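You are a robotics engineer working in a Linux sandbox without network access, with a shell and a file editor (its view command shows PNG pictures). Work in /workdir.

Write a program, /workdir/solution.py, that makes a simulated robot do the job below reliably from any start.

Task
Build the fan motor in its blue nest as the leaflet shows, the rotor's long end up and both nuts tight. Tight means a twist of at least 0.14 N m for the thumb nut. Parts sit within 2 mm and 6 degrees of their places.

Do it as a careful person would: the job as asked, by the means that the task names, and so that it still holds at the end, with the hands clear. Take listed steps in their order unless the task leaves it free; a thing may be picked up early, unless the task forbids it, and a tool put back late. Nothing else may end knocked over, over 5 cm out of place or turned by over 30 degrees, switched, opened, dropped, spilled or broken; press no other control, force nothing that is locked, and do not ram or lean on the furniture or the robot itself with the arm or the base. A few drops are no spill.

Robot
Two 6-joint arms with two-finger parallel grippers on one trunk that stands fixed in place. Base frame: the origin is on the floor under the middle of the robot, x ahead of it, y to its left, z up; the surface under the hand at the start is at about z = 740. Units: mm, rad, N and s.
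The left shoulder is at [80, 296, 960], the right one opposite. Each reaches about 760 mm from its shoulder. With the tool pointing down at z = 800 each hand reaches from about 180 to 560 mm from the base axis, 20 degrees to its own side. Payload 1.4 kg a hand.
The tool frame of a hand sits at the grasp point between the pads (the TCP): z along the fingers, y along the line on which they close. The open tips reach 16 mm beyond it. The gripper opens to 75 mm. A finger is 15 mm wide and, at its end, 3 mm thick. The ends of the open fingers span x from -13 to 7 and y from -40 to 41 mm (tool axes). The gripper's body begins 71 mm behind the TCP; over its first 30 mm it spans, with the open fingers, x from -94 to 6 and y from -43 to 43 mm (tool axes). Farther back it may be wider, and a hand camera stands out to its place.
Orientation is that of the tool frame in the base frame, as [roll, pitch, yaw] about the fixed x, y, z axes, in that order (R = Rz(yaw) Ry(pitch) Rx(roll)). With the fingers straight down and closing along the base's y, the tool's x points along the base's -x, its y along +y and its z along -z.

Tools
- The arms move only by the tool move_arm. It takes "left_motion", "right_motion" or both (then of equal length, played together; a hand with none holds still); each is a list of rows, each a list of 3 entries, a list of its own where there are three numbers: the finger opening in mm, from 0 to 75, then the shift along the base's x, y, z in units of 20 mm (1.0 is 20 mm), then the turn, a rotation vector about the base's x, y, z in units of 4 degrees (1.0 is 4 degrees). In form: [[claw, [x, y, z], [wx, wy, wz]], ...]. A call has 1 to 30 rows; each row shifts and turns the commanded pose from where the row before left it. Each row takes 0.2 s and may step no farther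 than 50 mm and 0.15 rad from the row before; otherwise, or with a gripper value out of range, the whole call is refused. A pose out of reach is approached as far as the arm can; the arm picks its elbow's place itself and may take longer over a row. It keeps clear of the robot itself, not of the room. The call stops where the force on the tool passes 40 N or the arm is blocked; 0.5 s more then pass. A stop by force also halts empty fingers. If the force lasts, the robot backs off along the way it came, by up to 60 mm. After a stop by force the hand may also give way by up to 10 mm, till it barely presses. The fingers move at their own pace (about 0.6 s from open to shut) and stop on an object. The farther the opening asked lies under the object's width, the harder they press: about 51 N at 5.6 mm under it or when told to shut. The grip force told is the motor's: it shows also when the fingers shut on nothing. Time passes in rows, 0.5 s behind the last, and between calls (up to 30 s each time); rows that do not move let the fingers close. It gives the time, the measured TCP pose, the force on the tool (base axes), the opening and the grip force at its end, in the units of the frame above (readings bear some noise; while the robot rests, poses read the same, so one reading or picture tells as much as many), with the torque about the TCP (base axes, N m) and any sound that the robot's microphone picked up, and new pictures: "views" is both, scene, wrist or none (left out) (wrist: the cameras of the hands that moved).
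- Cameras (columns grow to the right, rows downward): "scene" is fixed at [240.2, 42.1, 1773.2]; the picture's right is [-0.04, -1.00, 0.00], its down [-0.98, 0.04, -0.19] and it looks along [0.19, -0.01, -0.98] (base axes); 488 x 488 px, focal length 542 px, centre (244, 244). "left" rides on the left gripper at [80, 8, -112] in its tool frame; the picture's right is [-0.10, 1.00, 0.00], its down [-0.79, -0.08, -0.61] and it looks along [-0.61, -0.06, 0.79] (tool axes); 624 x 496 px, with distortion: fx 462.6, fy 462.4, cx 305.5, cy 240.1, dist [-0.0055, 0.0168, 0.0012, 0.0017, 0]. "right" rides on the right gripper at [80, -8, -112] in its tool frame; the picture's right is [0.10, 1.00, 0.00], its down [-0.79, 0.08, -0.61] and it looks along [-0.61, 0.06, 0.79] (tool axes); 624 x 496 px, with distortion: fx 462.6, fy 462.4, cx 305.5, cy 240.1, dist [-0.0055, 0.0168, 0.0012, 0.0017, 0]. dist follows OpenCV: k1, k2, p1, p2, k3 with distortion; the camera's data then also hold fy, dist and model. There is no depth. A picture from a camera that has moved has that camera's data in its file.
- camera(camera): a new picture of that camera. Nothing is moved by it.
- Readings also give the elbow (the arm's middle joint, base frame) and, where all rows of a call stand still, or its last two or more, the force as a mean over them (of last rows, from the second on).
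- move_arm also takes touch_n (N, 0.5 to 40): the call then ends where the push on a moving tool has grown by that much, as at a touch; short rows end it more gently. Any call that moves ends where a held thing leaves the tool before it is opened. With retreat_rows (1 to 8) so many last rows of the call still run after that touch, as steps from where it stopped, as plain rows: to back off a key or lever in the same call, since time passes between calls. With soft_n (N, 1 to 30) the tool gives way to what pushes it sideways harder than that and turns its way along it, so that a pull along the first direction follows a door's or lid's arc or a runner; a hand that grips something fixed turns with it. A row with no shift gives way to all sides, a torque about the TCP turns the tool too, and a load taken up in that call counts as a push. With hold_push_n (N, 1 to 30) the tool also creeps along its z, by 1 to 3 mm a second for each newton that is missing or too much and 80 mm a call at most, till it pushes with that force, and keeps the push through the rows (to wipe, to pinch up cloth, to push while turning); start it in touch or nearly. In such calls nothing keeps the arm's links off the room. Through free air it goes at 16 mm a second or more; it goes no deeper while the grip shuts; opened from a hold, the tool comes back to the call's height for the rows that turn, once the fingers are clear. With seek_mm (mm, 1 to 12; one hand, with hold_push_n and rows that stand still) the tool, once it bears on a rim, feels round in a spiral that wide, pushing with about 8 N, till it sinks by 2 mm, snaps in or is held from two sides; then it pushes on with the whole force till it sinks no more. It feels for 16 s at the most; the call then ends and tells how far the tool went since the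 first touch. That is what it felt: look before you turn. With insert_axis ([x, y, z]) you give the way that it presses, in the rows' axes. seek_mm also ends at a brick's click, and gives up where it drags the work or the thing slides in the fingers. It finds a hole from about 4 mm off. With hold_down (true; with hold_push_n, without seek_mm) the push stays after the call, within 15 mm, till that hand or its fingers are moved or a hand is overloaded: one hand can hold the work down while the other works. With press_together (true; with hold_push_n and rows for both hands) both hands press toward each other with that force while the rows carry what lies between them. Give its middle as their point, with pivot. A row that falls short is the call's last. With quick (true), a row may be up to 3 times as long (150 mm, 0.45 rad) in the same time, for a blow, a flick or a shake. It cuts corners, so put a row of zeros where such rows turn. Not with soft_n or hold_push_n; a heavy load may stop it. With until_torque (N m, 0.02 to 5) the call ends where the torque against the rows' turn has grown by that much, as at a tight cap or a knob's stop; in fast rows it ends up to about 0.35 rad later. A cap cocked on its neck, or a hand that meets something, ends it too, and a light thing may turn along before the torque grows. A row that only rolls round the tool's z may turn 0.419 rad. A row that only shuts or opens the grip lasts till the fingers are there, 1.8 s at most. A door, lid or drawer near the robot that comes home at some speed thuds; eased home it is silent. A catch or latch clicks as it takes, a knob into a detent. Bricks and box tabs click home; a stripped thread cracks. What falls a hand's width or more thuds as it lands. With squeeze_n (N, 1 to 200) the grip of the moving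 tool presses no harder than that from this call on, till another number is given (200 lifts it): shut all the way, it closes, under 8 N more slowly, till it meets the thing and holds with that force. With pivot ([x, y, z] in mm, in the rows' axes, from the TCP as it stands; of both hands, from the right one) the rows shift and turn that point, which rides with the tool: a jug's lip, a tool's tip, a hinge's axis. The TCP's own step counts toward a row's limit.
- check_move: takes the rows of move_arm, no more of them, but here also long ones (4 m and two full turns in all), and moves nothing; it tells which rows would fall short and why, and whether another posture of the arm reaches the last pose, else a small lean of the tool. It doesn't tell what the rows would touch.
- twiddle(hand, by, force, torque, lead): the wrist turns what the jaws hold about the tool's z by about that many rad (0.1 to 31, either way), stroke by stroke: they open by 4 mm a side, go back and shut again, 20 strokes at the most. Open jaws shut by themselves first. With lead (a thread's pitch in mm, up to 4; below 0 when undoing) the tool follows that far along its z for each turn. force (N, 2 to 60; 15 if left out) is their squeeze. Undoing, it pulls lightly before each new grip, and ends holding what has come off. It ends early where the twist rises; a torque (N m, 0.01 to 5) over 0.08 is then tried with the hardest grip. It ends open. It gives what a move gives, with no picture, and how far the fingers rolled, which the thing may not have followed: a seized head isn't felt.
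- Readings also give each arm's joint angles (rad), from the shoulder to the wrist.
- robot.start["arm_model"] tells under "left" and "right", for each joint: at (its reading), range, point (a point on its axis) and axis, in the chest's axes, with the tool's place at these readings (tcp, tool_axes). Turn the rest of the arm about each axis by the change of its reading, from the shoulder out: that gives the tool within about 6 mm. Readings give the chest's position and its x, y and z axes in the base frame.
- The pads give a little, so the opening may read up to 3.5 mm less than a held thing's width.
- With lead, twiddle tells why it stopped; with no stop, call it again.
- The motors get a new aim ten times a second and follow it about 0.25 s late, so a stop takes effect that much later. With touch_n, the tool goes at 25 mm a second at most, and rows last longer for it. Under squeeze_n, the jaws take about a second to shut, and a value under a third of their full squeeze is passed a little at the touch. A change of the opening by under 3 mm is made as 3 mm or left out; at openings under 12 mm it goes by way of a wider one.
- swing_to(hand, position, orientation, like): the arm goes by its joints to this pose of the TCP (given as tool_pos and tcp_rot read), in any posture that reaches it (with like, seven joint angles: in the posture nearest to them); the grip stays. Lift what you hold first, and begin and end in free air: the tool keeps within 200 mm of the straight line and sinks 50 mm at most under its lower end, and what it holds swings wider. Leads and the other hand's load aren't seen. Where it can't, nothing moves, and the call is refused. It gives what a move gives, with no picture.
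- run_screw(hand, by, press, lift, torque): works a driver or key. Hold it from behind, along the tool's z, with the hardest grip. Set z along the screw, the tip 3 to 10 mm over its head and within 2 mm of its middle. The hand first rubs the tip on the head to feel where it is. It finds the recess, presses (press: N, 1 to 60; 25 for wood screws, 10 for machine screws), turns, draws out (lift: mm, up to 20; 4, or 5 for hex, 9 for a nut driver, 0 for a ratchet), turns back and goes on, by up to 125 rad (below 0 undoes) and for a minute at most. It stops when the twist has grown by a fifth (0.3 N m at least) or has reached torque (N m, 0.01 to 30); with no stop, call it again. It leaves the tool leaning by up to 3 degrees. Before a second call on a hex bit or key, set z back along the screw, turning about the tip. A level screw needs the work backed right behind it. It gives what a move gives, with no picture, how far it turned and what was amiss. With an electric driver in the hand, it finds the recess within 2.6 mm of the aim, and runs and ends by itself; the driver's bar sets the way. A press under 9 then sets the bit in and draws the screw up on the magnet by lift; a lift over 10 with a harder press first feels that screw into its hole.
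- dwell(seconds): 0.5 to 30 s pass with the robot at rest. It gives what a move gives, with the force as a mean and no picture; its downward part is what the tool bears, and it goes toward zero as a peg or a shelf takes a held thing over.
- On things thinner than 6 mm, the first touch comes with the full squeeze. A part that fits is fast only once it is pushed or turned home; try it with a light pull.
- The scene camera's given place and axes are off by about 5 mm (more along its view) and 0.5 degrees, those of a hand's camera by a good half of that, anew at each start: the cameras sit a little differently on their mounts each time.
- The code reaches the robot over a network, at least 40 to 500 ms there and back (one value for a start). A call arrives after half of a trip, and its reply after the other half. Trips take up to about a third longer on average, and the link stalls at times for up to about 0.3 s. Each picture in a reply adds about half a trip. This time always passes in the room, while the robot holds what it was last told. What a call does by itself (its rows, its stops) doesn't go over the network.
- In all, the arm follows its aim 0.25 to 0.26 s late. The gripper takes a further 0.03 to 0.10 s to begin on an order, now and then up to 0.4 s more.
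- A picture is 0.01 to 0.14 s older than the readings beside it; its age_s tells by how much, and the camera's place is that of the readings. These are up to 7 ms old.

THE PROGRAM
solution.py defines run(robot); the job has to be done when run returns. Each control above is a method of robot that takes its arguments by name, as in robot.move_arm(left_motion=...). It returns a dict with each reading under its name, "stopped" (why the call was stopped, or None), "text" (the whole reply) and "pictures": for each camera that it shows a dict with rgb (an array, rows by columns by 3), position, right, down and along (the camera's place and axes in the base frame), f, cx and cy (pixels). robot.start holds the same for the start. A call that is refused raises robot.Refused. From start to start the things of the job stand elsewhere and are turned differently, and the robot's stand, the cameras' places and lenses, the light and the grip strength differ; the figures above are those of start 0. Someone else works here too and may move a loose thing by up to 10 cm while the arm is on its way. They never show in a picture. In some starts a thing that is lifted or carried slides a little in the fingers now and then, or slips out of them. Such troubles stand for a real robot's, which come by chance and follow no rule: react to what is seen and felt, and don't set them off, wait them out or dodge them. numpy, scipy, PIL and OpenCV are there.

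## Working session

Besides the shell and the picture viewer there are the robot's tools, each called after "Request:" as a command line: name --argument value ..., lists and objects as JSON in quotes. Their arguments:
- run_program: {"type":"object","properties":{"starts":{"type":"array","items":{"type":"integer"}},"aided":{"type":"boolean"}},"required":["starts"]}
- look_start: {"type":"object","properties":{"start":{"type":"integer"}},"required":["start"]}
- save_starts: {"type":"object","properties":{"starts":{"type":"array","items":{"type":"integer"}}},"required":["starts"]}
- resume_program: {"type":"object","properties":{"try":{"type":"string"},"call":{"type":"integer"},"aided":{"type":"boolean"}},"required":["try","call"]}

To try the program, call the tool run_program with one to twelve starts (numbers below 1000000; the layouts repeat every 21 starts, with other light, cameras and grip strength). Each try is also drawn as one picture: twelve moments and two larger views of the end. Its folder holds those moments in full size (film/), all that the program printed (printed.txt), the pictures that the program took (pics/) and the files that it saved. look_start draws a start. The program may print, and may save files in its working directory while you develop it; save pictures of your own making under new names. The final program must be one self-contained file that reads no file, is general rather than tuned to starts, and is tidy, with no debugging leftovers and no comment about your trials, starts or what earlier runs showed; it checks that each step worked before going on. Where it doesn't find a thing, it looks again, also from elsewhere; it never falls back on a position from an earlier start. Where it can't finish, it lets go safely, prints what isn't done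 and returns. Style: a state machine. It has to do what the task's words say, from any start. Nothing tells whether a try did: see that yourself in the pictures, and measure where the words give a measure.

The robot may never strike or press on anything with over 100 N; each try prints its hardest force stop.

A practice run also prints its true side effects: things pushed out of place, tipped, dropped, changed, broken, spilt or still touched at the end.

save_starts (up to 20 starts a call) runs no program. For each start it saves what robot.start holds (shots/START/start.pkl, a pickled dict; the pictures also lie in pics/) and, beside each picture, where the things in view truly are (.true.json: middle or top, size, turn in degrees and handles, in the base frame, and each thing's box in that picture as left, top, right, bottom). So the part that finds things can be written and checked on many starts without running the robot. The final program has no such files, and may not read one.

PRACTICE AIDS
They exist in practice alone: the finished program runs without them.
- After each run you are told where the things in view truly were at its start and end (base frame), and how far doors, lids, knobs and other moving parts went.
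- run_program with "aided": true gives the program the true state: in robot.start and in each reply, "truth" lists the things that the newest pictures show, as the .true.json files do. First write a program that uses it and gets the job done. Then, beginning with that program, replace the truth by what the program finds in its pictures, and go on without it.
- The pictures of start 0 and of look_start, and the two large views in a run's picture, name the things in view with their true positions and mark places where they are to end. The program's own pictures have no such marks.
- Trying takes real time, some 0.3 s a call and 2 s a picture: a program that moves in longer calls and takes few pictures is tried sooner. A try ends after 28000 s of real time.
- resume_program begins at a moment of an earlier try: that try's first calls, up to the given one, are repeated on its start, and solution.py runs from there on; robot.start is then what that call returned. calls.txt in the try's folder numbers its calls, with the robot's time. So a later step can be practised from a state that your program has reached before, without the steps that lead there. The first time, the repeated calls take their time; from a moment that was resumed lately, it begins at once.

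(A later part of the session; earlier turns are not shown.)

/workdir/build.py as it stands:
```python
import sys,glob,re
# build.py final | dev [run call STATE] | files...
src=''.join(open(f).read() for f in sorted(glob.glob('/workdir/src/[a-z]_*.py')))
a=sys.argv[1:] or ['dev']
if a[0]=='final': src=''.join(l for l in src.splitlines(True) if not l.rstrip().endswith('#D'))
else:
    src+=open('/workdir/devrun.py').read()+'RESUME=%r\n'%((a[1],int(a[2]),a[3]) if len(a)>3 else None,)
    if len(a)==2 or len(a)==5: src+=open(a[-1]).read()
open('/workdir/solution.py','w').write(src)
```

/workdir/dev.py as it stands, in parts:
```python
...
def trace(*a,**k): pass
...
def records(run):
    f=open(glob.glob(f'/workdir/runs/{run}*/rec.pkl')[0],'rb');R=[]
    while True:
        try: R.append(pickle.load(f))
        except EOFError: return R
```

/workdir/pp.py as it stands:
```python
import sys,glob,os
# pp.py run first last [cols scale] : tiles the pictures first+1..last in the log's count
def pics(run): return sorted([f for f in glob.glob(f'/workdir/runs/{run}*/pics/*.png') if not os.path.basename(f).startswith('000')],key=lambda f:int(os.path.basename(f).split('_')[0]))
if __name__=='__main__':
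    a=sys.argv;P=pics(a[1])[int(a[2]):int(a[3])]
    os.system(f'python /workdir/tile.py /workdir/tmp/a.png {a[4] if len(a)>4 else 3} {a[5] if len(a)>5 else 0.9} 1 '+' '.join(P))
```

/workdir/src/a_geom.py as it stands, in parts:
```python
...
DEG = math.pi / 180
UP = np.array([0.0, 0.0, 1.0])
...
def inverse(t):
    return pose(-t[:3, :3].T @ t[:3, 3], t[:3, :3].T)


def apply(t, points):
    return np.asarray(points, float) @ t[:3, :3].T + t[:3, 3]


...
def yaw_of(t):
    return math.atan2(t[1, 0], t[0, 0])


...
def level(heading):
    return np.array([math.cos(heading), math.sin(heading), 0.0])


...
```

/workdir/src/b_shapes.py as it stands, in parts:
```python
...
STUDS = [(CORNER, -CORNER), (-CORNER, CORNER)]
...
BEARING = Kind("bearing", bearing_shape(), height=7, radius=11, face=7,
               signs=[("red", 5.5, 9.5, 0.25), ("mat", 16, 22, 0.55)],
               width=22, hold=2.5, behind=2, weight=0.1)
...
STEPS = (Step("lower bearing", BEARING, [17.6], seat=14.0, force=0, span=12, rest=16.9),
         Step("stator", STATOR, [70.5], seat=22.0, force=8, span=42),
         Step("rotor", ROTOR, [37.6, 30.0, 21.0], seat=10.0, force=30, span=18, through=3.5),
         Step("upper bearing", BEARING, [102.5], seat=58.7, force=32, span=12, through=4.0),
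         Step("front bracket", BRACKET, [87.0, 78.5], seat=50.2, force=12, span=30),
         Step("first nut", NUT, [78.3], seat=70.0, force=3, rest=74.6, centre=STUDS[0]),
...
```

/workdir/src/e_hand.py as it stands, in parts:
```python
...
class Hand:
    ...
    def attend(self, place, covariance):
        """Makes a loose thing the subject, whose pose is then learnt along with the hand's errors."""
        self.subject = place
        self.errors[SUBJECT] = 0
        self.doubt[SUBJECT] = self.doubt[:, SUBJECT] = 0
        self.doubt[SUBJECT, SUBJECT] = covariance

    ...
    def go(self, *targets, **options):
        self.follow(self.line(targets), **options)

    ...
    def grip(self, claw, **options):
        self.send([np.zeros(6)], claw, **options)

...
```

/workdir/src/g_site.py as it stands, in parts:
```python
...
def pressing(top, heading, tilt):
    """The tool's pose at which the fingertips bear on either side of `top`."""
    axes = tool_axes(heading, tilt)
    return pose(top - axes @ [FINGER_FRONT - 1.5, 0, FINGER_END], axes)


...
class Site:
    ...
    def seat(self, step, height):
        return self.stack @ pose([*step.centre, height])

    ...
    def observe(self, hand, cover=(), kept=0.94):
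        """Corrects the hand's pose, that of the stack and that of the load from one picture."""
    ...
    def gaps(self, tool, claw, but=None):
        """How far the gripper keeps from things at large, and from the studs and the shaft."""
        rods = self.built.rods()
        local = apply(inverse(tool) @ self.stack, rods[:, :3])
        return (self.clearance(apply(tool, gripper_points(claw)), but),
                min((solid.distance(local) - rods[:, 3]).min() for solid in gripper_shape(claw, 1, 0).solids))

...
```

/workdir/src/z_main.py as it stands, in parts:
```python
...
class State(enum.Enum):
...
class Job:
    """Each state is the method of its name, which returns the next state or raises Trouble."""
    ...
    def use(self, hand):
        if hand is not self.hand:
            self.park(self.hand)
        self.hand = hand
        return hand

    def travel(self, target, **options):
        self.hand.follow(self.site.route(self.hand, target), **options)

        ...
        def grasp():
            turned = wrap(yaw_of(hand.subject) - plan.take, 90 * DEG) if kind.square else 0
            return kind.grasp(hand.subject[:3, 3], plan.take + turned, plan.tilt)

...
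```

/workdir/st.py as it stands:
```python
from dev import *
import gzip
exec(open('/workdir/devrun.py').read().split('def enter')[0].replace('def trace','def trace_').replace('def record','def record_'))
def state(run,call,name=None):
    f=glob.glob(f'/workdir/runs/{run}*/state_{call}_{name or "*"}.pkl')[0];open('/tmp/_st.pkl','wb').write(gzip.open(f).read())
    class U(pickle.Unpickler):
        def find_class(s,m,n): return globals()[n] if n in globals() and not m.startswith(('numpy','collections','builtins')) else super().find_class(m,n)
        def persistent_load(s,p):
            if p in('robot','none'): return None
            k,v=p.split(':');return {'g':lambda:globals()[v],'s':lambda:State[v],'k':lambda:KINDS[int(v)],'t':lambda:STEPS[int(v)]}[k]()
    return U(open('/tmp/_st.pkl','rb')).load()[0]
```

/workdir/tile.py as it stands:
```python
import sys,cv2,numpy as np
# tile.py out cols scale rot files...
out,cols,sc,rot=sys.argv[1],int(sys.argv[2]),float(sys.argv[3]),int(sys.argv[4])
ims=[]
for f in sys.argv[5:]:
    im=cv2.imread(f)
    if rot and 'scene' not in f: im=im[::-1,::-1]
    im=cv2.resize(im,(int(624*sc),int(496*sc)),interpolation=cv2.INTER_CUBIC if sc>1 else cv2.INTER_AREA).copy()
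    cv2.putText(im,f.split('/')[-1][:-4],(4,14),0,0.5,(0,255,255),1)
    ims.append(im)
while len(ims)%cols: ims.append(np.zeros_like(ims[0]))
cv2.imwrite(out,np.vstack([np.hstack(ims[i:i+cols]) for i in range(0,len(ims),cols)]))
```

```bash
cd /workdir && ls runs/047_start92/ runs/047_start92/film | head -60 | tr '\n' ' '; grep -E "plan|closed| at " runs/047_start92/log.txt runs/047_start89/log.txt; sed -n 30,42p runs/047_start92/calls.txt | cut -c1-250; python pp.py 047_start92 25 29 2 1; cat dev.py
```

```text
runs/047_start92/: calls.txt film film.png log.txt pics printed.txt rec.pkl solution.py state_14_SURVEY.pkl state_20_PICK.pkl state_27_INSERT.pkl state_34_RELEASE.pkl state_39_CHECK.pkl state_40_RECOVER.pkl state_42_CHECK.pkl state_43_RECOVER.pkl state_45_CHECK.pkl state_46_RECOVER.pkl state_48_CHECK.pkl state_49_RECOVER.pkl state_51_CHECK.pkl state_52_RECOVER.pkl state_54_CHECK.pkl state_55_RECOVER.pkl state_57_CHECK.pkl state_58_RECOVER.pkl state_60_CHECK.pkl state_61_RECOVER.pkl state_63_CHECK.pkl state_64_RECOVER.pkl state_66_CHECK.pkl state_67_GIVE_UP.pkl  runs/047_start92/film: 00_0s.png 01_11s.png 02_26s.png 03_40s.png 04_52s.png 05_64s.png 06_83s.png 07_95s.png 08_113s.png 09_132s.png 10_158s.png 11_173s.png runs/047_start92/log.txt:  plan right 15.1 [361.91  93.76 740.  ] [30.   52.5  42.95] None
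runs/047_start92/log.txt:  closed 20.5 [ 5.45  0.16 19.91]
runs/047_start92/log.txt:[h0.84] at [ 5.29  0.09 19.76]
runs/047_start89/log.txt:  plan right 15.4 [428.97 -74.22 740.  ] [30.   30.   43.15] None
runs/047_start89/log.txt:  closed 20.2 [ 5.02  0.78 20.08]
runs/047_start89/log.txt:[h0.91] at [ 4.8   0.03 20.03]
runs/047_start89/log.txt:  { 45 stops so far: 1, the hardest at 40 N | stopped in row 10 (right hand): the force on the tool passed its limit at 40 N (the readings are from after the stop); the commanded pose is now the measured one }
runs/047_start89/log.txt:TROUBLE PRESS stopped in row 10 (right hand): the force on the tool passed its limit at 40 N (the readings are from after the stop); the commanded pose is now the measured one
runs/047_start89/log.txt:  { 46 stops so far: 1, the hardest at 40 N }
runs/047_start89/log.txt:  { 47 stops so far: 1, the hardest at 40 N }
runs/047_start89/log.txt:  { 48 stops so far: 1, the hardest at 40 N }
runs/047_start89/log.txt:  { 49 stops so far: 1, the hardest at 40 N }
runs/047_start89/log.txt:  { 50 stops so far: 1, the hardest at 40 N }
runs/047_start89/log.txt:  { 51 stops so far: 1, the hardest at 40 N }
runs/047_start89/log.txt:  { 52 stops so far: 1, the hardest at 40 N }
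runs/047_start89/log.txt:  { 53 stops so far: 1, the hardest at 40 N }
runs/047_start89/log.txt:  { 54 stops so far: 1, the hardest at 40 N }
runs/047_start89/log.txt:  { 55 stops so far: 1, the hardest at 40 N }
runs/047_start89/log.txt:  { 56 stops so far: 1, the hardest at 40 N }
runs/047_start89/log.txt:  { 57 stops so far: 1, the hardest at 40 N }
runs/047_start89/log.txt:  { 58 stops so far: 1, the hardest at 40 N }
runs/047_start89/log.txt:  { 59 stops so far: 1, the hardest at 40 N }
runs/047_start89/log.txt:  { 60 stops so far: 1, the hardest at 40 N }
runs/047_start89/log.txt:  { 61 stops so far: 1, the hardest at 40 N }
runs/047_start89/log.txt:  { 62 stops so far: 1, the hardest at 40 N }
runs/047_start89/log.txt:  { 63 stops so far: 1, the hardest at 40 N }
runs/047_start89/log.txt:  { 64 stops so far: 1, the hardest at 40 N }
runs/047_start89/log.txt:  { 65 stops so far: 1, the hardest at 40 N }
runs/047_start89/log.txt:  { 66 stops so far: 1, the hardest at 40 N }
runs/047_start89/log.txt:  { 67 stops so far: 1, the hardest at 40 N }
runs/047_start89/log.txt:  { 68 stops so far: 1, the hardest at 40 N }
runs/047_start89/log.txt:  { 69 stops so far: 1, the hardest at 40 N }
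runs/047_start89/log.txt:  { 70 stops so far: 1, the hardest at 40 N }
runs/047_start89/log.txt:  { 71 stops so far: 1, the hardest at 40 N }
runs/047_start89/log.txt:  { 72 stops so far: 1, the hardest at 40 N }
runs/047_start89/log.txt:  { 73 stops so far: 1, the hardest at 40 N }
30 66.5 s move_arm
31 68.0 s move_arm
32 69.3 s move_arm
33 70.6 s move_arm
34 73.1 s move_arm
35 75.2 s move_arm
36 76.2 s move_arm
37 77.0 s move_arm
38 82.6 s move_arm
39 84.8 s move_arm
40 87.3 s move_arm
41 89.1 s move_arm
42 94.7 s move_arm
import pickle, json, sys, glob, os
for f in sorted(glob.glob('/workdir/src/[a-z]_*.py')): exec(compile(open(f).read(),f,'exec'))
np.set_printoptions(precision=2,suppress=True,linewidth=200)
def load_pic(path):
    d=json.load(open(path[:-4]+'.json')); d['rgb']=cv2.imread(path)[:,:,::-1]; return d
def draw(view,bodies,others=(),box=None,sc=3,gam=0.8,flip=True):
    im=(255*(view.rgb/255)**gam).astype(np.uint8)[:,:,::-1]
    pts=[]
    for i,(s,p) in enumerate(bodies):
        l,n,c=view.edges(s,p,[b for j,b in enumerate(bodies) if j!=i]+list(others))
        if len(l)==0: continue
        px=view.project(apply(p,l)); o,w=view.match(px,n,c,0.8); pts.append(np.c_[px,w])
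    pts=np.vstack(pts) if pts else np.zeros((0,3))
    if box is None:
        box=[*np.maximum(pts[:,:2].min(0)-15,0).astype(int),*np.minimum(pts[:,:2].max(0)+15,view.size).astype(int)] if len(pts) else [0,0,*view.size]
    x0,y0,x1,y1=box
    c=cv2.resize(im[y0:y1,x0:x1],None,fx=sc,fy=sc,interpolation=cv2.INTER_CUBIC)
    for u,v,w in pts:
        cv2.circle(c,(int(((u-x0+.5)*sc-.5)*16),int(((v-y0+.5)*sc-.5)*16)),int(16*(1.0 if sc>2 else 0.7)),(0,255,255) if w>0.25 else (0,0,255),-1,cv2.LINE_AA,4)
    return c[::-1,::-1].copy() if flip else c
def sheet(ims,out,W=1800):
    rows=[];cur=[];w=0
    for i in ims:
        if w+i.shape[1]>W and cur: rows.append(cur);cur=[];w=0
        cur.append(i);w+=i.shape[1]+2
    rows.append(cur);R=[]
    for r in rows:
        H=max(i.shape[0] for i in r);R.append(np.hstack([np.pad(i,((0,H-i.shape[0]+2),(0,2),(0,0))) for i in r]))
    W=max(r.shape[1] for r in R)
    cv2.imwrite(out,np.vstack([np.pad(r,((0,0),(0,W-r.shape[1]),(0,0))) for r in R]))
def dims_fit(make,D,free,data,spreads=(2,1.5,1,1,0.8,0.8),prior=0.7,verbose=True):
    """data: list of [view,place,cov,prior_place,others]; joint fit of dimensions and poses"""
    D=dict(D);D0=dict(D)
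    for sp in spreads:
        S=make(D);n=len(free);H=np.eye(n)/prior**2*0.05;g=np.zeros(n);back=[]
        Sd=[make({**D,k:D[k]+1e-3}) for k in free]
        for d in data:
            v,place,cov,pp,oth=d
            eye=apply(inverse(place),v.eye);rows=S.edges(eye)
            l,nr,c=v.edges(S,place,oth)
            idx=[np.argmin(np.abs(rows[:,:3]-x).sum(1)) for x in l]
            P=apply(place,l);px=v.project(P);o,w=v.match(px,nr,c,sp)
            pull=np.stack([((v.project(P+0.01*a)-px)*nr).sum(1)/0.01 for a in np.eye(3)],1)
            Jp=np.hstack([pull,np.cross(P-place[:3,3],pull)])
            Jd=[]
            for s2 in Sd:
                r2=s2.edges(eye)
                Jd.append((((r2[idx,:3]-l)/1e-3@place[:3,:3].T)*pull).sum(1) if len(r2)==len(rows) else np.zeros(len(l)))
            Jd=np.array(Jd).T;K=np.linalg.inv(cov)
            A=Jp.T@(Jp*w[:,None])+K;B=Jp.T@(Jd*w[:,None]);b=Jp.T@(w*o)+K@difference(pp,place)
            Ai=np.linalg.inv(A);H+=Jd.T@(Jd*w[:,None])-B.T@Ai@B;g+=Jd.T@(w*o)-B.T@Ai@b;back.append((Ai,B,b))
        x=np.linalg.solve(H,g)
        for k,dx in zip(free,x):D[k]+=dx
        for d,(Ai,B,b) in zip(data,back): d[1]=nudged(d[1],Ai@(b-B@x))
    if verbose:
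        sd=np.sqrt(np.diag(np.linalg.inv(H)))*0.5
        print('  '.join(f'{k}={D[k]:.2f}({s:.2f})' for k,s in zip(free,sd)))
    return D
def read_tool(r,h): return pose(r[h+'_tool_pos'],Rotation.from_euler('xyz',r[h+'_tcp_rot']).as_matrix())
def finger_cal(r,h):
    v=View(r['pictures'][h]);cam=inverse(read_tool(r,h))@v.camera;v.camera=cam
    S=gripper_shape(r[h+'_opening'],1 if h=='left' else -1);S.solids=[];p=np.eye(4);best=None
    for dz in (-4,0,4):
        p0=shifted(p,v.camera[:3,2]*dz);sh,sc=v.best_shift(S,p0,30)
        if best is None or sc>best[0]: best=(sc,shifted(p0,(v.rays(v.centre+sh)-v.rays(v.centre))*130))
    ft=v.fit(S,p,uncertainty(3,.25),start=best[1],spreads=(6,4,4,3,2,1.5,1,.8))
    return inverse(ft.place)@cam,ft
D6=np.array([1,1,1,1/DEG,1/DEG,1/DEG])
def trace(*a,**k): pass
def record(*a,**k): pass
def records(run):
    f=open(glob.glob(f'/workdir/runs/{run}*/rec.pkl')[0],'rb');R=[]
    while True:
        try: R.append(pickle.load(f))
        except EOFError: return R
```

View /workdir/tmp/a.png

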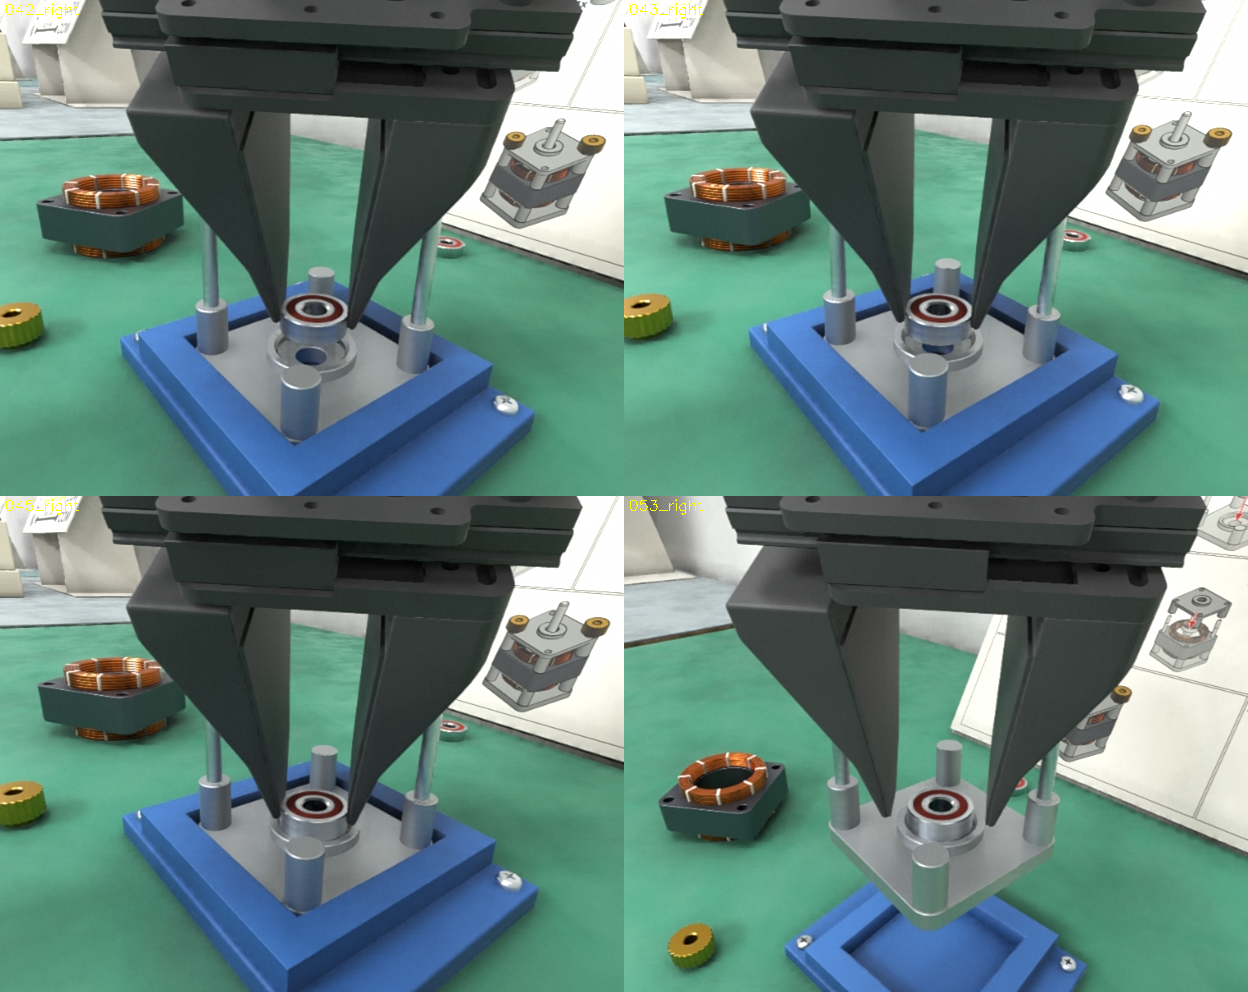

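```bash
cd /workdir && cat > a9.py <<'E'
from st import *
for run,call in (('047_start92',34),('047_start89',33)):
    job=state(run,call);h=job.hand;s=job.site
    print([ (c,np.round(s.gaps(h.place,c),1)) for c in (20,22,26,30,36)])
    for r in records(run):
        if r['what']=='move' and call<=r['n']<=call+15: print(r['n'],r['opening'],r['tool'][:3,3].round(1),r['force'],r['push'][2],round(r['time'],1))
    for hd in range(-20,80,8):
        print(hd,[np.round(s.gaps(BEARING.grasp(s.seat(STEPS[0],17)[:3,3],hd*DEG,t*DEG),30),1) for t in (14,18,22,26,30,34,38)])
E
python a9.py
```

```text
[(20, array([2.4, 9.2])), (22, array([2.4, 8.3])), (26, array([2.4, 6.4])), (30, array([2.5, 4.5])), (36, array([2.4, 1.7]))]
34 20.5 [524.2  -3.6 776.9] [-0.6, -0.8, 2.7] 0.0 73.1
35 20.5 [525.1  -2.9 778.9] [-2.2, -2.2, 4.0] -5.0 75.2
36 20.5 [524.3  -3.5 778.1] [-3.7, -2.6, 1.4] 0.0 76.2
37 20.5 [524.1  -3.5 778.2] [-0.9, -0.8, -0.2] 0.0 77.0
38 30.2 [524.2  -3.6 778.2] [-2.3, -1.8, -0.5] 0.0 82.6
39 30.2 [521.   -4.8 833.9] [2.8, 1.1, -4.1] 0.0 84.8
40 30.2 [508.3 -13.9 864.2] [-8.6, -5.9, -1.7] 0.0 87.3
41 30.2 [507.6 -14.2 863.7] [1.0, 0.9, -0.6] 0.0 89.1
42 30.2 [507.4 -13.8 863.4] [-2.2, -0.6, -1.9] 0.0 94.7
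43 30.2 [508.1 -12.6 870.5] [9.4, 5.6, -1.2] 0.0 96.0
44 30.2 [507.9 -13.6 868.7] [6.1, 2.2, -1.1] 0.0 97.9
45 30.2 [507.2 -13.2 869.4] [-5.4, -3.1, -2.2] 0.0 103.5
46 30.2 [508.8 -12.5 871.2] [11.0, 7.4, -0.8] 0.0 105.0
47 30.2 [507.9 -11.8 873.9] [-3.5, -2.8, -2.7] 0.0 107.3
48 30.2 [508.2 -11.7 874.5] [-3.4, -2.5, -1.6] 0.0 112.9
49 30.2 [511.2 -10.3 870.6] [-10.9, -6.7, -2.7] 0.0 115.3
-20 [array([-1. , -1.1]), array([-0.8, -0.9]), array([ 0.1, -0.6]), array([-1.1,  0.5]), array([-4.7,  0.1]), array([-3.4, -0.1]), array([-0.3, -0.3])]
-12 [array([-2.1, -4.4]), array([-2.4, -4.2]), array([-1.5, -3.6]), array([-1.5, -3.3]), array([-3.5, -3.6]), array([-2.5, -3.9]), array([-1.3, -4.2])]
-4 [array([-1.4, -3.9]), array([-0.5, -2.5]), array([-2. , -3.5]), array([-1.6, -6.8]), array([-3.5, -6.9]), array([-1.9, -7.5]), array([-1.6, -7.7])]
4 [array([-1.1, -1.8]), array([-1. , -2.5]), array([-1.2, -6.6]), array([-1.8, -9.7]), array([-1.4, -8.9]), array([-1.4, -7.9]), array([-1.2, -6.6])]
12 [array([-0.2, -1.9]), array([-1.2, -6. ]), array([-2.3, -7.2]), array([-1.1, -6.3]), array([-1. , -5.4]), array([-2. , -4.2]), array([-0.9, -2.9])]
20 [array([-1.9, -5.8]), array([-1., -5.]), array([-1.6, -4.2]), array([-2.2, -3.2]), array([-0.3, -2.1]), array([ 0. , -0.8]), array([0.6, 0.5])]
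28 [array([-2.1, -3.4]), array([-0.9, -2.6]), array([-0.6, -1.6]), array([ 0.7, -0.5]), array([1.5, 0.8]), array([2.1, 2.1]), array([2.2, 3.3])]
36 [array([-0.7, -1.6]), array([ 0.5, -0.6]), array([1. , 0.6]), array([2.2, 1.8]), array([2.2, 3.1]), array([2.2, 4.3]), array([2.2, 5.5])]
44 [array([ 0.1, -0.6]), array([1.1, 0.5]), array([2.2, 1.7]), array([2.2, 3. ]), array([2.2, 4.2]), array([2.2, 5.5]), array([2.2, 6.7])]
52 [array([-0.2, -2.1]), array([-0.5, -1.2]), array([ 1., -0.]), array([1.7, 1.2]), array([2.2, 2.5]), array([2.2, 3.7]), array([2.2, 4.9])]
60 [array([-1.1, -4.1]), array([-0.8, -3.3]), array([-1.1, -2.4]), array([ 0.6, -1.2]), array([0.5, 0. ]), array([1.6, 1.3]), array([2.2, 2.5])]
68 [array([-1.2, -4.8]), array([-0.8, -5.8]), array([-2.1, -5. ]), array([-1.5, -4.1]), array([-1.2, -3. ]), array([-1.2, -1.7]), array([ 0.1, -0.4])]
76 [array([ 0. , -0.9]), array([-2.2, -5.1]), array([-1.4, -8.1]), array([-1.4, -7.3]), array([-1.5, -6.4]), array([-1.5, -5.2]), array([-1.5, -3.9])]
[(20, array([2.3, 9.1])), (22, array([2.2, 8.2])), (26, array([2.3, 6.3])), (30, array([2.4, 4.4])), (36, array([2.2, 1.6]))]
33 20.2 [528.2  -5.8 776.8] [0.0, -0.5, 3.9] 0.0 85.2
34 20.2 [528.8  -5.4 778.1] [-1.1, 0.2, 4.5] -5.0 87.8
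35 20.2 [528.1  -5.9 778.1] [-6.1, -2.5, 0.6] 0.0 89.1
36 20.2 [528.1  -5.9 778.5] [-3.1, -2.1, -1.1] 0.0 90.2
37 30.2 [528.1  -5.9 778.5] [-2.9, -1.6, 0.5] 0.0 91.5
38 30.2 [528.   -5.2 839.9] [0.3, 0.1, -2.5] 0.0 94.1
39 74.9 [513.6 -12.1 874.3] [0.7, 0.2, 1.4] 0.0 96.3
40 26.2 [525.9  -2.  847.2] [-2.2, -1.3, 1.0] 0.0 98.4
41 26.2 [527.6  -3.1 796.4] [2.6, 0.9, 2.4] 0.0 100.5
42 12.2 [527.   -2.7 785. ] [-1.0, 0.4, 2.5] 0.0 102.7
43 12.2 [528.7  -3.9 783.5] [-1.8, 0.2, 1.2] 0.0 104.5
44 12.2 [530.   -3.1 783. ] [1.2, 0.8, 2.0] 0.0 106.1
45 12.2 [537.5   3.3 788.3] [-0.1, 0.1, 0.6] -28.0 108.9
46 12.2 [529.4  -2.2 780.7] [-2.0, -2.1, 0.8] 0.0 111.4
47 20.2 [529.4  -2.4 780.8] [-3.6, -1.4, 1.0] 0.0 112.7
48 30.2 [504.3 -20.7 857.2] [5.3, 2.0, -0.7] 0.0 117.9
-20 [array([-0.9, -1. ]), array([-0.6, -0.8]), array([ 0.2, -0.4]), array([1. , 0.7]), array([0.7, 0.3]), array([ 0.2, -0. ]), array([-0.1, -0.2])]
-12 [array([-2.2, -4.3]), array([-2.3, -4.1]), array([-1.5, -3.7]), array([-1.5, -3.2]), array([-1.6, -3.4]), array([-1.3, -3.7]), array([-1.4, -4.1])]
-4 [array([-1.5, -4. ]), array([-0.7, -2.6]), array([-2.1, -3.4]), array([-1.7, -6.7]), array([-1.5, -6.8]), array([-0.8, -7.4]), array([-1.7, -7.6])]
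4 [array([-1.1, -1.8]), array([-0.9, -2.3]), array([-1.1, -6.5]), array([-2. , -9.7]), array([-1.3, -9. ]), array([-1.4, -8. ]), array([-1.4, -6.7])]
12 [array([-0.1, -1.7]), array([-1.4, -5.9]), array([-2.4, -7.3]), array([-0.9, -6.5]), array([-1.1, -5.5]), array([-2.1, -4.3]), array([-1. , -3.1])]
20 [array([-1.9, -5.7]), array([-0.8, -5.1]), array([-1.8, -4.3]), array([-2.3, -3.3]), array([-0.4, -2.2]), array([-0.2, -0.9]), array([0.5, 0.4])]
28 [array([-2. , -3.5]), array([-0.8, -2.7]), array([-0.7, -1.7]), array([ 0.7, -0.6]), array([1.3, 0.7]), array([2., 2.]), array([2.2, 3.2])]
36 [array([-0.7, -1.7]), array([ 0.4, -0.7]), array([1. , 0.5]), array([2.2, 1.7]), array([2.2, 3. ]), array([2.2, 4.2]), array([2.2, 5.4])]
44 [array([ 0.2, -0.6]), array([1.1, 0.6]), array([2.2, 1.8]), array([2.2, 3.1]), array([2.2, 4.3]), array([2.2, 5.5]), array([2.2, 6.7])]
52 [array([-0.3, -2.1]), array([-0.4, -1.1]), array([1., 0.]), array([1.8, 1.2]), array([2.2, 2.5]), array([2.2, 3.7]), array([2.2, 4.9])]
60 [array([-1.2, -4. ]), array([-0.8, -3.2]), array([-1.1, -2.3]), array([ 0.7, -1.1]), array([0.6, 0.1]), array([1.7, 1.4]), array([2.2, 2.6])]
68 [array([-1.4, -4.9]), array([-0.7, -5.8]), array([-2.3, -4.9]), array([-1.6, -4. ]), array([-1.1, -2.9]), array([-1. , -1.6]), array([ 0.1, -0.3])]
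76 [array([-0., -1.]), array([-2.1, -5.2]), array([-1.6, -8. ]), array([-1.3, -7.2]), array([-1.5, -6.3]), array([-1.5, -5.1]), array([-1.3, -3.8])]
```

```bash
cd /workdir && cat > a9.py <<'E'
from st import *
for run,calls in (('047_start92',(38,39,42)),('047_start89',(45,48,50))):
    R=[r for r in records(run) if r['what']=='move']
    print([r['opening'] for r in R if r['n']>36])
    for r in R:
        if r['n'] in calls: print(r['n'],[l for l in r['text'].split('\n') if not l.startswith(('left','chest'))])
E
python a9.py; python pp.py 047_start89 28 32 2 1
```

```text
[20.5, 30.2, 30.2, 30.2, 30.2, 30.2, 30.2, 30.2, 30.2, 30.2, 30.2, 30.2, 30.2, 30.2, 30.2, 30.2, 30.2, 30.2, 30.2, 30.2, 30.2, 30.2, 30.2, 30.2, 30.2, 30.2, 30.2, 30.2, 30.2, 30.2, 30.2, 30.2]
38 ['time_s: 82.6', 'right_tool_pos: [533.7, -11.7, 776.4]', 'right_tcp_rot: [-3.124, 0.524, -2.304]', 'right_ft_force: [-2.3, -1.8, -0.5]', 'right_mean force: [-2.34, -1.31, -0.8]', 'right_torque: [0.0, -0.06, 0.0]', 'right_opening: 30.2', 'right_finger_force: 0.0', 'right_joint angles: [0.527, 0.997, 0.0, 1.206, 0.431, 1.433, -0.271]', 'right_elbow: [269.1, -178.0, 1103.1]', "right joints allow a turn about the tool's z of: [2.269, -1.745]"]
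39 ['time_s: 84.8', 'right_tool_pos: [531.2, -14.4, 832.3]', 'right_tcp_rot: [-3.131, 0.497, -2.307]', 'right_ft_force: [2.8, 1.1, -4.1]', 'right_torque: [-0.07, -0.06, -0.1]', 'right_opening: 30.2', 'right_finger_force: 0.0', 'right_joint angles: [0.525, 0.925, 0.0, 1.1, 0.635, 1.435, -0.272]', 'right_elbow: [260.0, -184.1, 1119.1]', "right joints allow a turn about the tool's z of: [2.269, -1.745]"]
42 ['time_s: 94.7', 'right_tool_pos: [517.2, -23.5, 862.0]', 'right_tcp_rot: [-3.133, 0.388, -2.487]', 'right_ft_force: [-2.2, -0.6, -1.9]', 'right_mean force: [-1.82, -1.24, -1.37]', 'right_torque: [-0.01, -0.05, 0.02]', 'right_opening: 30.2', 'right_finger_force: 0.1', 'right_joint angles: [0.541, 0.934, 0.0, 0.939, 0.881, 1.538, -0.105]', 'right_elbow: [258.9, -179.9, 1116.9]', "right joints allow a turn about the tool's z of: [2.094, -1.92]"]
[30.2, 30.2, 74.9, 26.2, 26.2, 12.2, 12.2, 12.2, 12.2, 12.2, 20.2, 30.2, 30.2, 30.2, 30.2, 30.2, 30.2, 30.2, 30.2, 30.2, 30.2, 30.2, 30.2, 30.2, 30.2, 30.2, 30.2, 30.2, 30.2, 30.2, 30.2, 30.2, 30.2, 30.2, 30.2, 30.2, 30.2]
45 ['time_s: 108.9', 'right_tool_pos: [531.6, -5.1, 785.2]', 'right_tcp_rot: [3.061, 0.579, -2.451]', 'right_ft_force: [-0.1, 0.1, 0.6]', 'right_torque: [0.09, -0.07, 0.02]', 'right_opening: 12.2', 'right_finger_force: 0.0', 'right_joint angles: [0.518, 0.951, 0.0, 1.278, 0.351, 1.396, -0.147]', 'right_elbow: [264.1, -183.9, 1112.9]', "right joints allow a turn about the tool's z of: [2.269, -1.92]", 'stops so far: 1, the hardest at 40 N', 'stopped in row 10 (right hand): the force on the tool passed its limit at 40 N (the readings are from after the stop); the commanded pose is now the measured one']
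48 ['time_s: 117.9', 'right_tool_pos: [505.3, -26.3, 858.9]', 'right_tcp_rot: [3.058, 0.389, -2.648]', 'right_ft_force: [5.3, 2.0, -0.7]', 'right_torque: [-0.01, 0.08, 0.03]', 'right_opening: 30.2', 'right_finger_force: 0.0', 'right_joint angles: [0.525, 0.869, 0.0, 1.072, 0.808, 1.497, 0.03]', 'right_elbow: [252.1, -189.0, 1130.0]', "right joints allow a turn about the tool's z of: [2.094, -2.094]", 'stops so far: 1, the hardest at 40 N']
50 ['time_s: 125.4', 'right_tool_pos: [500.3, -30.8, 854.5]', 'right_tcp_rot: [3.058, 0.361, -2.649]', 'right_ft_force: [-4.2, -1.2, -1.4]', 'right_mean force: [-3.67, -2.13, -1.27]', 'right_torque: [0.05, -0.05, 0.02]', 'right_opening: 30.2', 'right_finger_force: 0.0', 'right_joint angles: [0.524, 0.871, 0.0, 1.082, 0.824, 1.497, 0.028]', 'right_elbow: [252.1, -189.0, 1130.0]', "right joints allow a turn about the tool's z of: [2.094, -2.094]", 'stops so far: 1, the hardest at 40 N']
```

View /workdir/tmp/a.png

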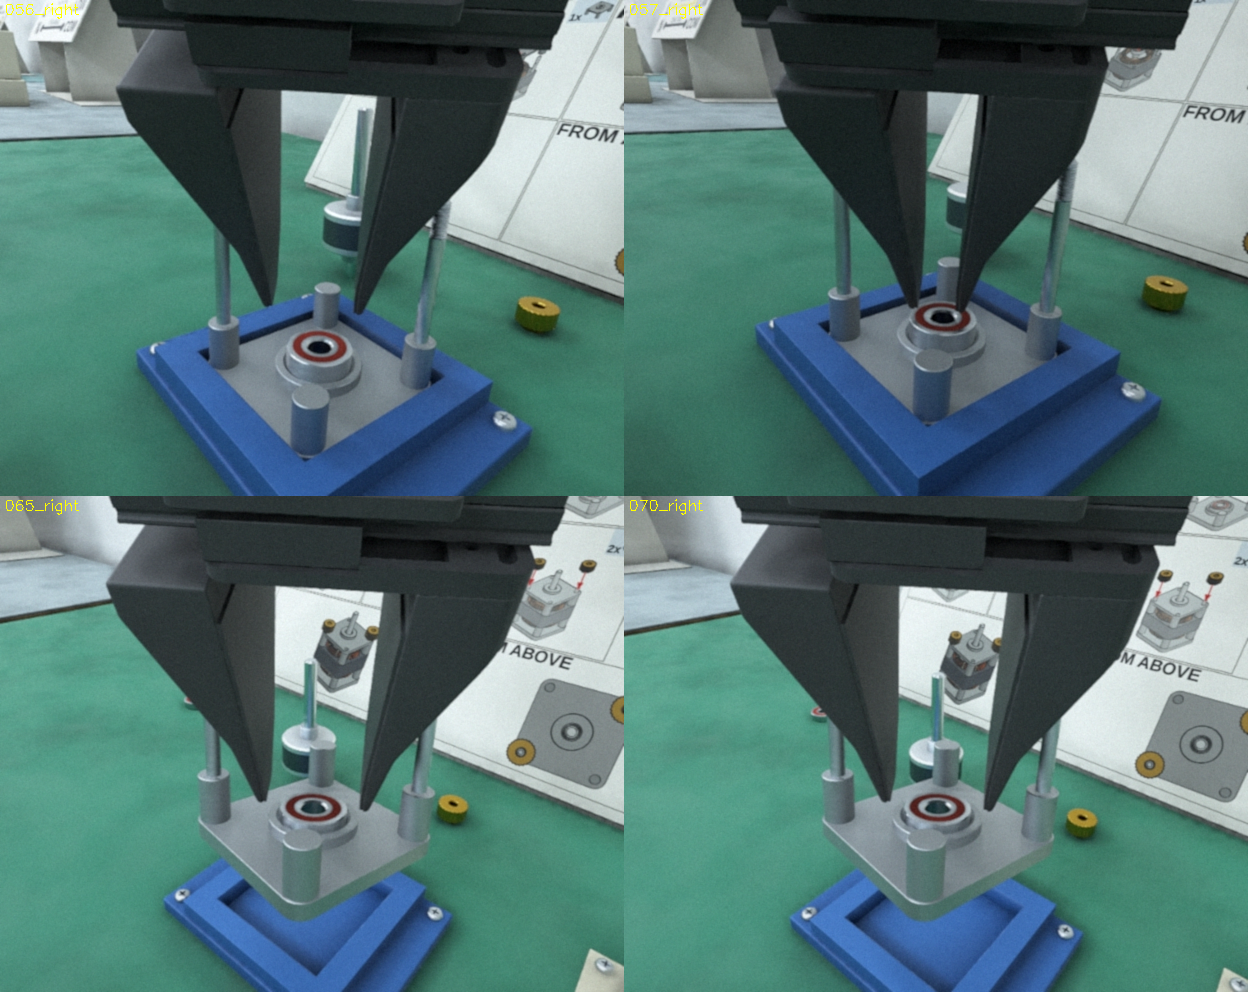

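```bash
cd /workdir && cat > x3.py <<'E'
KEEP=False
def pick(job):
    site=job.site;hand=job.use(job.hands[1]);site.attend(hand)
    hd=yaw_of(site.stack)+45*DEG
    def at(h,o): return pressing(site.stack[:3,3]+h*UP+o*level(hd),hd,30*DEG)
    job.travel(at(95,0),claw=12,look=True);site.observe(hand)
    for o in (0,-14,12,-26):
        hand.go(at(85,o),pace=10,look=True);site.observe(hand)
        for h in (70,62,54,46,38,30):
            hand.go(at(h,o),pace=6,look=True);site.observe(hand)
            top=apply(inverse(hand.place)@site.stack,[[*c,78] for c in STUDS]).mean(0)
            hand.grip(75)
            trace('\nPROBE',o,h,'stud top in tool',top.round(1),'opening',hand.opening,'thick',round(30.38-hand.opening/2,1),hand.robot.time)
            hand.grip(12)
        hand.go(at(85,o),pace=10)
    return State.END
Job.pick=pick
E
python build.py dev 047_start92 20 PICK x3.py; grep -v taken runs/047_start90/log.txt | grep -E "plan|==" | cut -c1-150 | head -30;  grep -v taken runs/047_start90/log.txt | awk '/== INSERT/{f=1} f' | grep -v truth | cut -c1-170 | head -24
```

```text
== FIND_NEST lower bearing call 0 pics 0 t 0 real 0
== CALIBRATE lower bearing call 3 pics 1 t 4.4 real 3
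== SURVEY lower bearing call 14 pics 11 t 33.2 real 20
  plan right 18.6 [432.09 -31.58 740.  ] [34.   37.5  34.77] None
== PICK lower bearing call 20 pics 16 t 47.2 real 32
== INSERT lower bearing call 27 pics 21 t 59.9 real 40
== RECOVER lower bearing call 85 pics 53 t 155.6 real 138
== INSERT lower bearing call 87 pics 53 t 158.0 real 140
== RECOVER lower bearing call 145 pics 85 t 253.2 real 242
== SET_DOWN lower bearing call 147 pics 85 t 255.7 real 244
== SURVEY lower bearing call 155 pics 86 t 269.3 real 254
  plan right 18.4 [438.5  -81.43 740.  ] [34.   30.   34.82] None
== PICK lower bearing call 161 pics 91 t 283.0 real 264
== RECOVER lower bearing call 162 pics 92 t 287.5 real 266
== CHECK lower bearing call 164 pics 92 t 289.3 real 267
== SURVEY lower bearing call 165 pics 93 t 291.8 real 268
  plan right 19.0 [ 388.31 -128.76  740.  ] [34.   30.   34.74] None
== PICK lower bearing call 171 pics 98 t 306.2 real 278
== INSERT lower bearing call 179 pics 103 t 319.1 real 286
== RECOVER lower bearing call 237 pics 135 t 415.7 real 385
== INSERT lower bearing call 239 pics 135 t 418.4 real 388
== RECOVER lower bearing call 297 pics 167 t 515.1 real 487
== SET_DOWN lower bearing call 299 pics 167 t 517.5 real 490
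== SURVEY lower bearing call 307 pics 168 t 530.8 real 500
  plan right 18.6 [437.28 -82.93 740.  ] [34.   30.   34.79] None
== PICK lower bearing call 313 pics 173 t 545.0 real 511
== INSERT lower bearing call 322 pics 178 t 559.6 real 520
== RELEASE lower bearing call 332 pics 186 t 578.5 real 539
== CHECK lower bearing call 337 pics 186 t 585.7 real 545
== PRESS lower bearing call 338 pics 187 t 587.5 real 546
== INSERT lower bearing call 27 pics 21 t 59.9 real 40
[h0.94][0.88/118][0.86/210] hover (2.3199218115482636, 100.17578152136605)
[h0.92][0.94/213][0.90/298] -> [72.18] [0.4 0.5 0.2] [-0.8 -0.4 71.9] 
[h0.93][0.92/299][0.89/264] -> [43.92] [0.5 0.6 0. ] [ 1.2  1.2 45.8] 
[h0.93][0.99/292][0.86/200] -> [27.6] [ 0.4  0.6 -0. ] [ 1.4  0.9 28.8] 
[h0.94](!)[0.99/317][0.89/160] -> [20.6] [0.6 0.2 0. ] [ 0.5  0.1 20.2] 
[h0.97](!)[0.98/318][0.93/155] -> [18.6 11.6] [ 0.9 -0.5  0. ] [ 2.8  1.4 18.4] 
 -> [24.6] [ 0.4  0.4 -0. ] [-1.  -0.7 24. ] 
[h0.94][0.99/313][0.90/163] -> [20.6] [0.4 0.3 0. ] [-0.2 -0.4 21.3] 
[h0.95][0.98/315][0.89/158] -> [18.6 11.6] [ 1.1 -0.8  0.1] [ 4.5  2.6 18.4] 
 -> [24.6] [0.7 0.1 0. ] [ 0.9  0.4 22. ] 
[h0.96](!)[0.98/322][0.90/153] -> [20.6] [ 0.9 -0.3  0.1] [ 0.8  0.7 18.4] 
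[h0.96](!)[0.97/316][0.90/155] -> [18.6 11.6] [ 0.9 -0.4  0.1] [ 3.7  2.2 18.4] 
 -> [24.6] [0.5 0.3 0.1] [-0.8 -0.3 22.5] 
[h0.97][0.98/323][0.93/151] -> [20.6] [ 0.7 -0.3 -0. ] [ 1.  -0.1 18.4] 
[h0.96][0.97/320][0.91/158] -> [18.6 11.6] [ 0.9 -0.4  0.1] [ 3.6  2.  18.4] 
 -> [24.6] [0.7 0.1 0. ] [ 0.8  0.2 22.1] 
[h0.96](!)[0.98/323][0.93/155] -> [20.6] [ 0.8 -0.1  0. ] [ 0.7  0.5 19.1] 
[h0.97](!)[1.00/320][0.90/156] -> [18.6 11.6] [ 0.9 -0.4 -0. ] [ 2.6  1.5 18.4] 
 -> [24.6] [ 0.4 -0.1 -0.1] [ 1.1  0.5 27.7] 
[h0.96][0.95/323][0.92/154] -> [20.6] [ 0.6 -0.1 -0. ] [-0.7 -1.  19.5] 
[h0.95][0.98/316][0.91/159] -> [18.6 11.6] [ 0.9 -0.3  0. ] [ 4.6  2.8 18.4] 
 -> [24.6] [ 0.5  0.4 -0.1] [-1.6 -0.7 22.7] 
[h0.94][0.99/312][0.91/161] -> [20.6] [ 0.6 -0.1  0.2] [ 0.8  0.1 20.9] 
```

Request:
resume_program --try "047_start92" --call 20 --aided true

```text
start 92: the program ran to its end; ended at 221 s after 81 calls; force stops 0; side effects: none; picture: runs/048_start92/film.png
truly, at the start (base frame, mm): ball bearing middle [688.0, 43.0, 743.0], turned -108.0 degrees; ball bearing middle [368.0, 77.0, 743.0], turned 169.0 degrees; wound stator middle [531.0, 164.0, 758.0], turned 123.0 degrees; rotor middle [414.0, 21.0, 786.0], turned 66.0 degrees; front motor bracket middle [426.0, -86.0, 752.0], turned -178.0 degrees; thumb nut middle [465.0, 79.0, 746.0], turned 5.0 degrees; thumb nut middle [368.0, -227.0, 746.0], turned -146.0 degrees; rear motor bracket middle [535.0, -10.0, 783.0], turned -90.0 degrees
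truly, at the end (base frame, mm): ball bearing middle [688.0, 43.0, 743.0], turned -108.0 degrees; ball bearing middle [368.0, 77.0, 743.0], turned 169.0 degrees; wound stator middle [531.0, 164.0, 758.0], turned 123.0 degrees; rotor middle [414.0, 21.0, 786.0], turned 66.0 degrees; front motor bracket middle [426.0, -86.0, 752.0], turned -178.0 degrees; thumb nut middle [465.0, 79.0, 746.0], turned 5.0 degrees; rear motor bracket middle [535.0, -10.0, 783.0], turned -91.0 degrees; motor leaflet middle [819.0, -77.0, 873.0], turned -91.0 degrees
```

```bash
cd /workdir && grep -E "PROBE|TROUBLE" runs/048*/log.txt | cut -c1-150 | head -40
```

```text
PROBE 0 70 stud top in tool [-0.7  0.  10.3] opening 52.5 thick 4.1 58.7
PROBE 0 62 stud top in tool [-0.   0.1  5.1] opening 50.5 thick 5.1 67.0
PROBE 0 54 stud top in tool [-9.1 -0.4 -3.8] opening 47.5 thick 6.6 75.3
PROBE 0 46 stud top in tool [-11.2  -0.1 -10.3] opening 44.8 thick 8.0 83.7
PROBE 0 38 stud top in tool [-16.    0.  -18.5] opening 38.2 thick 11.3 92.0
PROBE 0 30 stud top in tool [-18.    0.3 -23.5] opening 34.5 thick 13.1 100.2
PROBE -14 70 stud top in tool [-11.9   0.5  16.5] opening 74.8 thick -7.0 107.8
PROBE -14 62 stud top in tool [-14.6   0.7   9.9] opening 75.0 thick -7.1 111.7
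PROBE -14 54 stud top in tool [-22.1   0.5   1. ] opening 74.8 thick -7.0 115.6
PROBE -14 46 stud top in tool [-24.7   0.9  -4.5] opening 48.0 thick 6.4 123.7
PROBE -14 38 stud top in tool [-26.3  -0.7 -10.5] opening 43.0 thick 8.9 131.9
PROBE -14 30 stud top in tool [-31.2  -1.8 -18. ] opening 38.2 thick 11.3 140.0
PROBE 12 70 stud top in tool [11.5  0.4  3.9] opening 74.8 thick -7.0 147.8
PROBE 12 62 stud top in tool [ 5.1  0.3 -5.9] opening 46.2 thick 7.3 155.8
PROBE 12 54 stud top in tool [ 5.6 -0.9 -9.3] opening 45.2 thick 7.8 163.7
PROBE 12 46 stud top in tool [ -0.8  -1.8 -17.2] opening 38.5 thick 11.1 172.1
PROBE 12 38 stud top in tool [ -3.1  -0.6 -24.3] opening 33.0 thick 13.9 182.2
PROBE 12 30 stud top in tool [ -7.7   0.2 -31. ] opening 30.2 thick 15.3 190.7
PROBE -26 70 stud top in tool [-21.6   0.1  23. ] opening 75.0 thick -7.1 198.6
PROBE -26 62 stud top in tool [-24.5  -0.1  16.8] opening 74.8 thick -7.0 202.5
PROBE -26 54 stud top in tool [-30.9   0.5   8.6] opening 74.8 thick -7.0 206.3
PROBE -26 46 stud top in tool [-33.6   0.3   2.3] opening 75.0 thick -7.1 210.2
PROBE -26 38 stud top in tool [-36.6   0.4  -5.5] opening 74.8 thick -7.0 213.8
PROBE -26 30 stud top in tool [-41.9   0.  -11.9] opening 74.5 thick -6.9 217.7
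```

```bash
cd /workdir && for s in 86 87 90 91; do echo $s; grep -E "plan" runs/047_start$s/log.txt | head -1; awk '/== NEXT_STEP/{exit} {print}' runs/047_start$s/log.txt | grep -E "18.6 11.6|== INSERT|on stack|slid| at " | sed 's/.*\] \[\([^]]*\)\] *$/(\1)/; s/== INSERT.*/\nINS/; s/.*on stack/\nstack/' | tr -s ' ' | tr '\n' ' ' | sed 's/INS/\n  INS/g'; echo; done; python pp.py 047_start90 26 30 2 1
```

```text
86
  plan left 13.2 [450.73 249.12 740.  ] [ 26.   -7.5 -37.5] None
[h0.88] at [ 5.96 0.02 19.44]  
  INS (-0.1 -0.2 17.3)  stack 0.96 120 [ 0.25 -0.1 16.53 0.05 0.07 -0. ]  stack 0.88 112 [-0.26 0.19 14.51 0.26 -0.04 -0. ] 
87
  plan left 12.1 [481.38 310.3  740.  ] [ 18.  -0. -45.] None
[h0.91] at [ 4.12 0.04 18.83]  
  INS (-0.1 -0.3 18. )  stack 0.95 164 [-0.11 -0.12 16.23 0.26 -0.23 0. ]  stack 0.94 154 [-0.12 0.07 14.3 1.28 -0.5 -0. ] 
90
  plan right 18.6 [432.09 -31.58 740.  ] [34.   37.5  34.77] None
[h0.94] at [ 5.21 0.07 18.84]  
  INS ( 2.8 1.4 18.4) ( 4.5 2.6 18.4) ( 3.7 2.2 18.4) ( 3.6 2. 18.4) ( 2.6 1.5 18.4) ( 4.6 2.8 18.4) ( 0.9 0.2 18.3) ( 1.8 0.9 18.4) ( 2.2 0.9 18.3) ( 2.5 0.6 18.3) ( 4.5 2.5 18.4) ( 2.5 1.6 18.4) ( 2.7 1.3 18.3) ( 2.1 1.2 18.3)  
  INS ( 1.5 0.7 18.4) ( 2.7 1.4 18.3) ( 2. 1. 18.3) ( 2.4 1.1 18.3) ( 1.5 0.8 18.3) ( 2.7 1.4 18.3) ( 2.2 1.1 18.3) ( 2.1 1. 18.3) ( 3.5 1.7 18.3) ( 2.8 1.3 18.3) ( 3.1 1.5 18.3) ( 5.3 2.6 18.3) ( 3. 1.2 18.3) ( 2.6 1.5 18.3)  stack 0.33 149 [-0.03 -0.05 13.42 -2.11 2.5 -0. ]  slid [ 0.25 0.08 0.02 0.01 0.47 -0.01][h0.93] at [ 5.43 0.08 19.38]  
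  INS ( 1.5 1. 17.8) ( 1.6 0.6 17.9) ( 1.5 0.9 17.8) ( 1.4 0.9 17.7) ( 1.6 0.8 17.7) ( 1.4 1.1 17.8) ( 1.4 1.2 17.8) ( 1.6 0.9 17.8) ( 1. 0.5 18.1) ( 1.5 1. 17.8) ( 1.1 0.6 17.8) ( 2.9 0.2 18.3) ( 1.7 -1.5 18.2) ( 3.6 -0.9 18.2)  
  INS ( 1.7 0.9 18. ) ( 1.4 0.2 17.8) ( 1. 0.9 17.8) ( 3.3 1.8 18.2) ( 1.6 1. 17.8) ( 1.6 0.6 18.1) ( 1.7 0.8 17.7) ( 4.4 2.3 18.2) ( 1.3 0.7 17.7) ( 1.7 0.7 17.8) ( 1.5 0.6 18.3) ( 1.8 0.8 17.8) ( 1.8 0.8 18.5) ( 1.8 0.8 17.8)  slid [ 0.24 0.09 -0.09 0.13 0.2 -0.08][h0.90] at [ 6.6 0.09 19.42]  
  INS ( 2.8 1.2 18.3) ( 0.4 0.3 17. )  stack 0.92 164 [ 0. -0.11 17.12 -1.07 0.45 -0. ]  stack 0.88 151 [ 0.06 -0.04 13.82 -0.3 -0.08 -0. ] 
91
  plan left 15.3 [533.33 297.52 740.  ] [ 26.    -0.   -43.21] None
[h0.91] at [ 6.3 0.08 19.47]  
  INS ( 0.7 -0.2 17.1) ( 0.6 -0.1 17.1) ( 0.7 -0.2 17. ) ( 0.6 -0.2 17. ) ( 0.6 -0.2 17. )  stack 0.96 130 [ 0.37 0.16 17.32 0.68 -0.56 0. ]  stack 0.88 123 [ 0.07 0.22 14.39 0.02 0.07 -0. ] 
```

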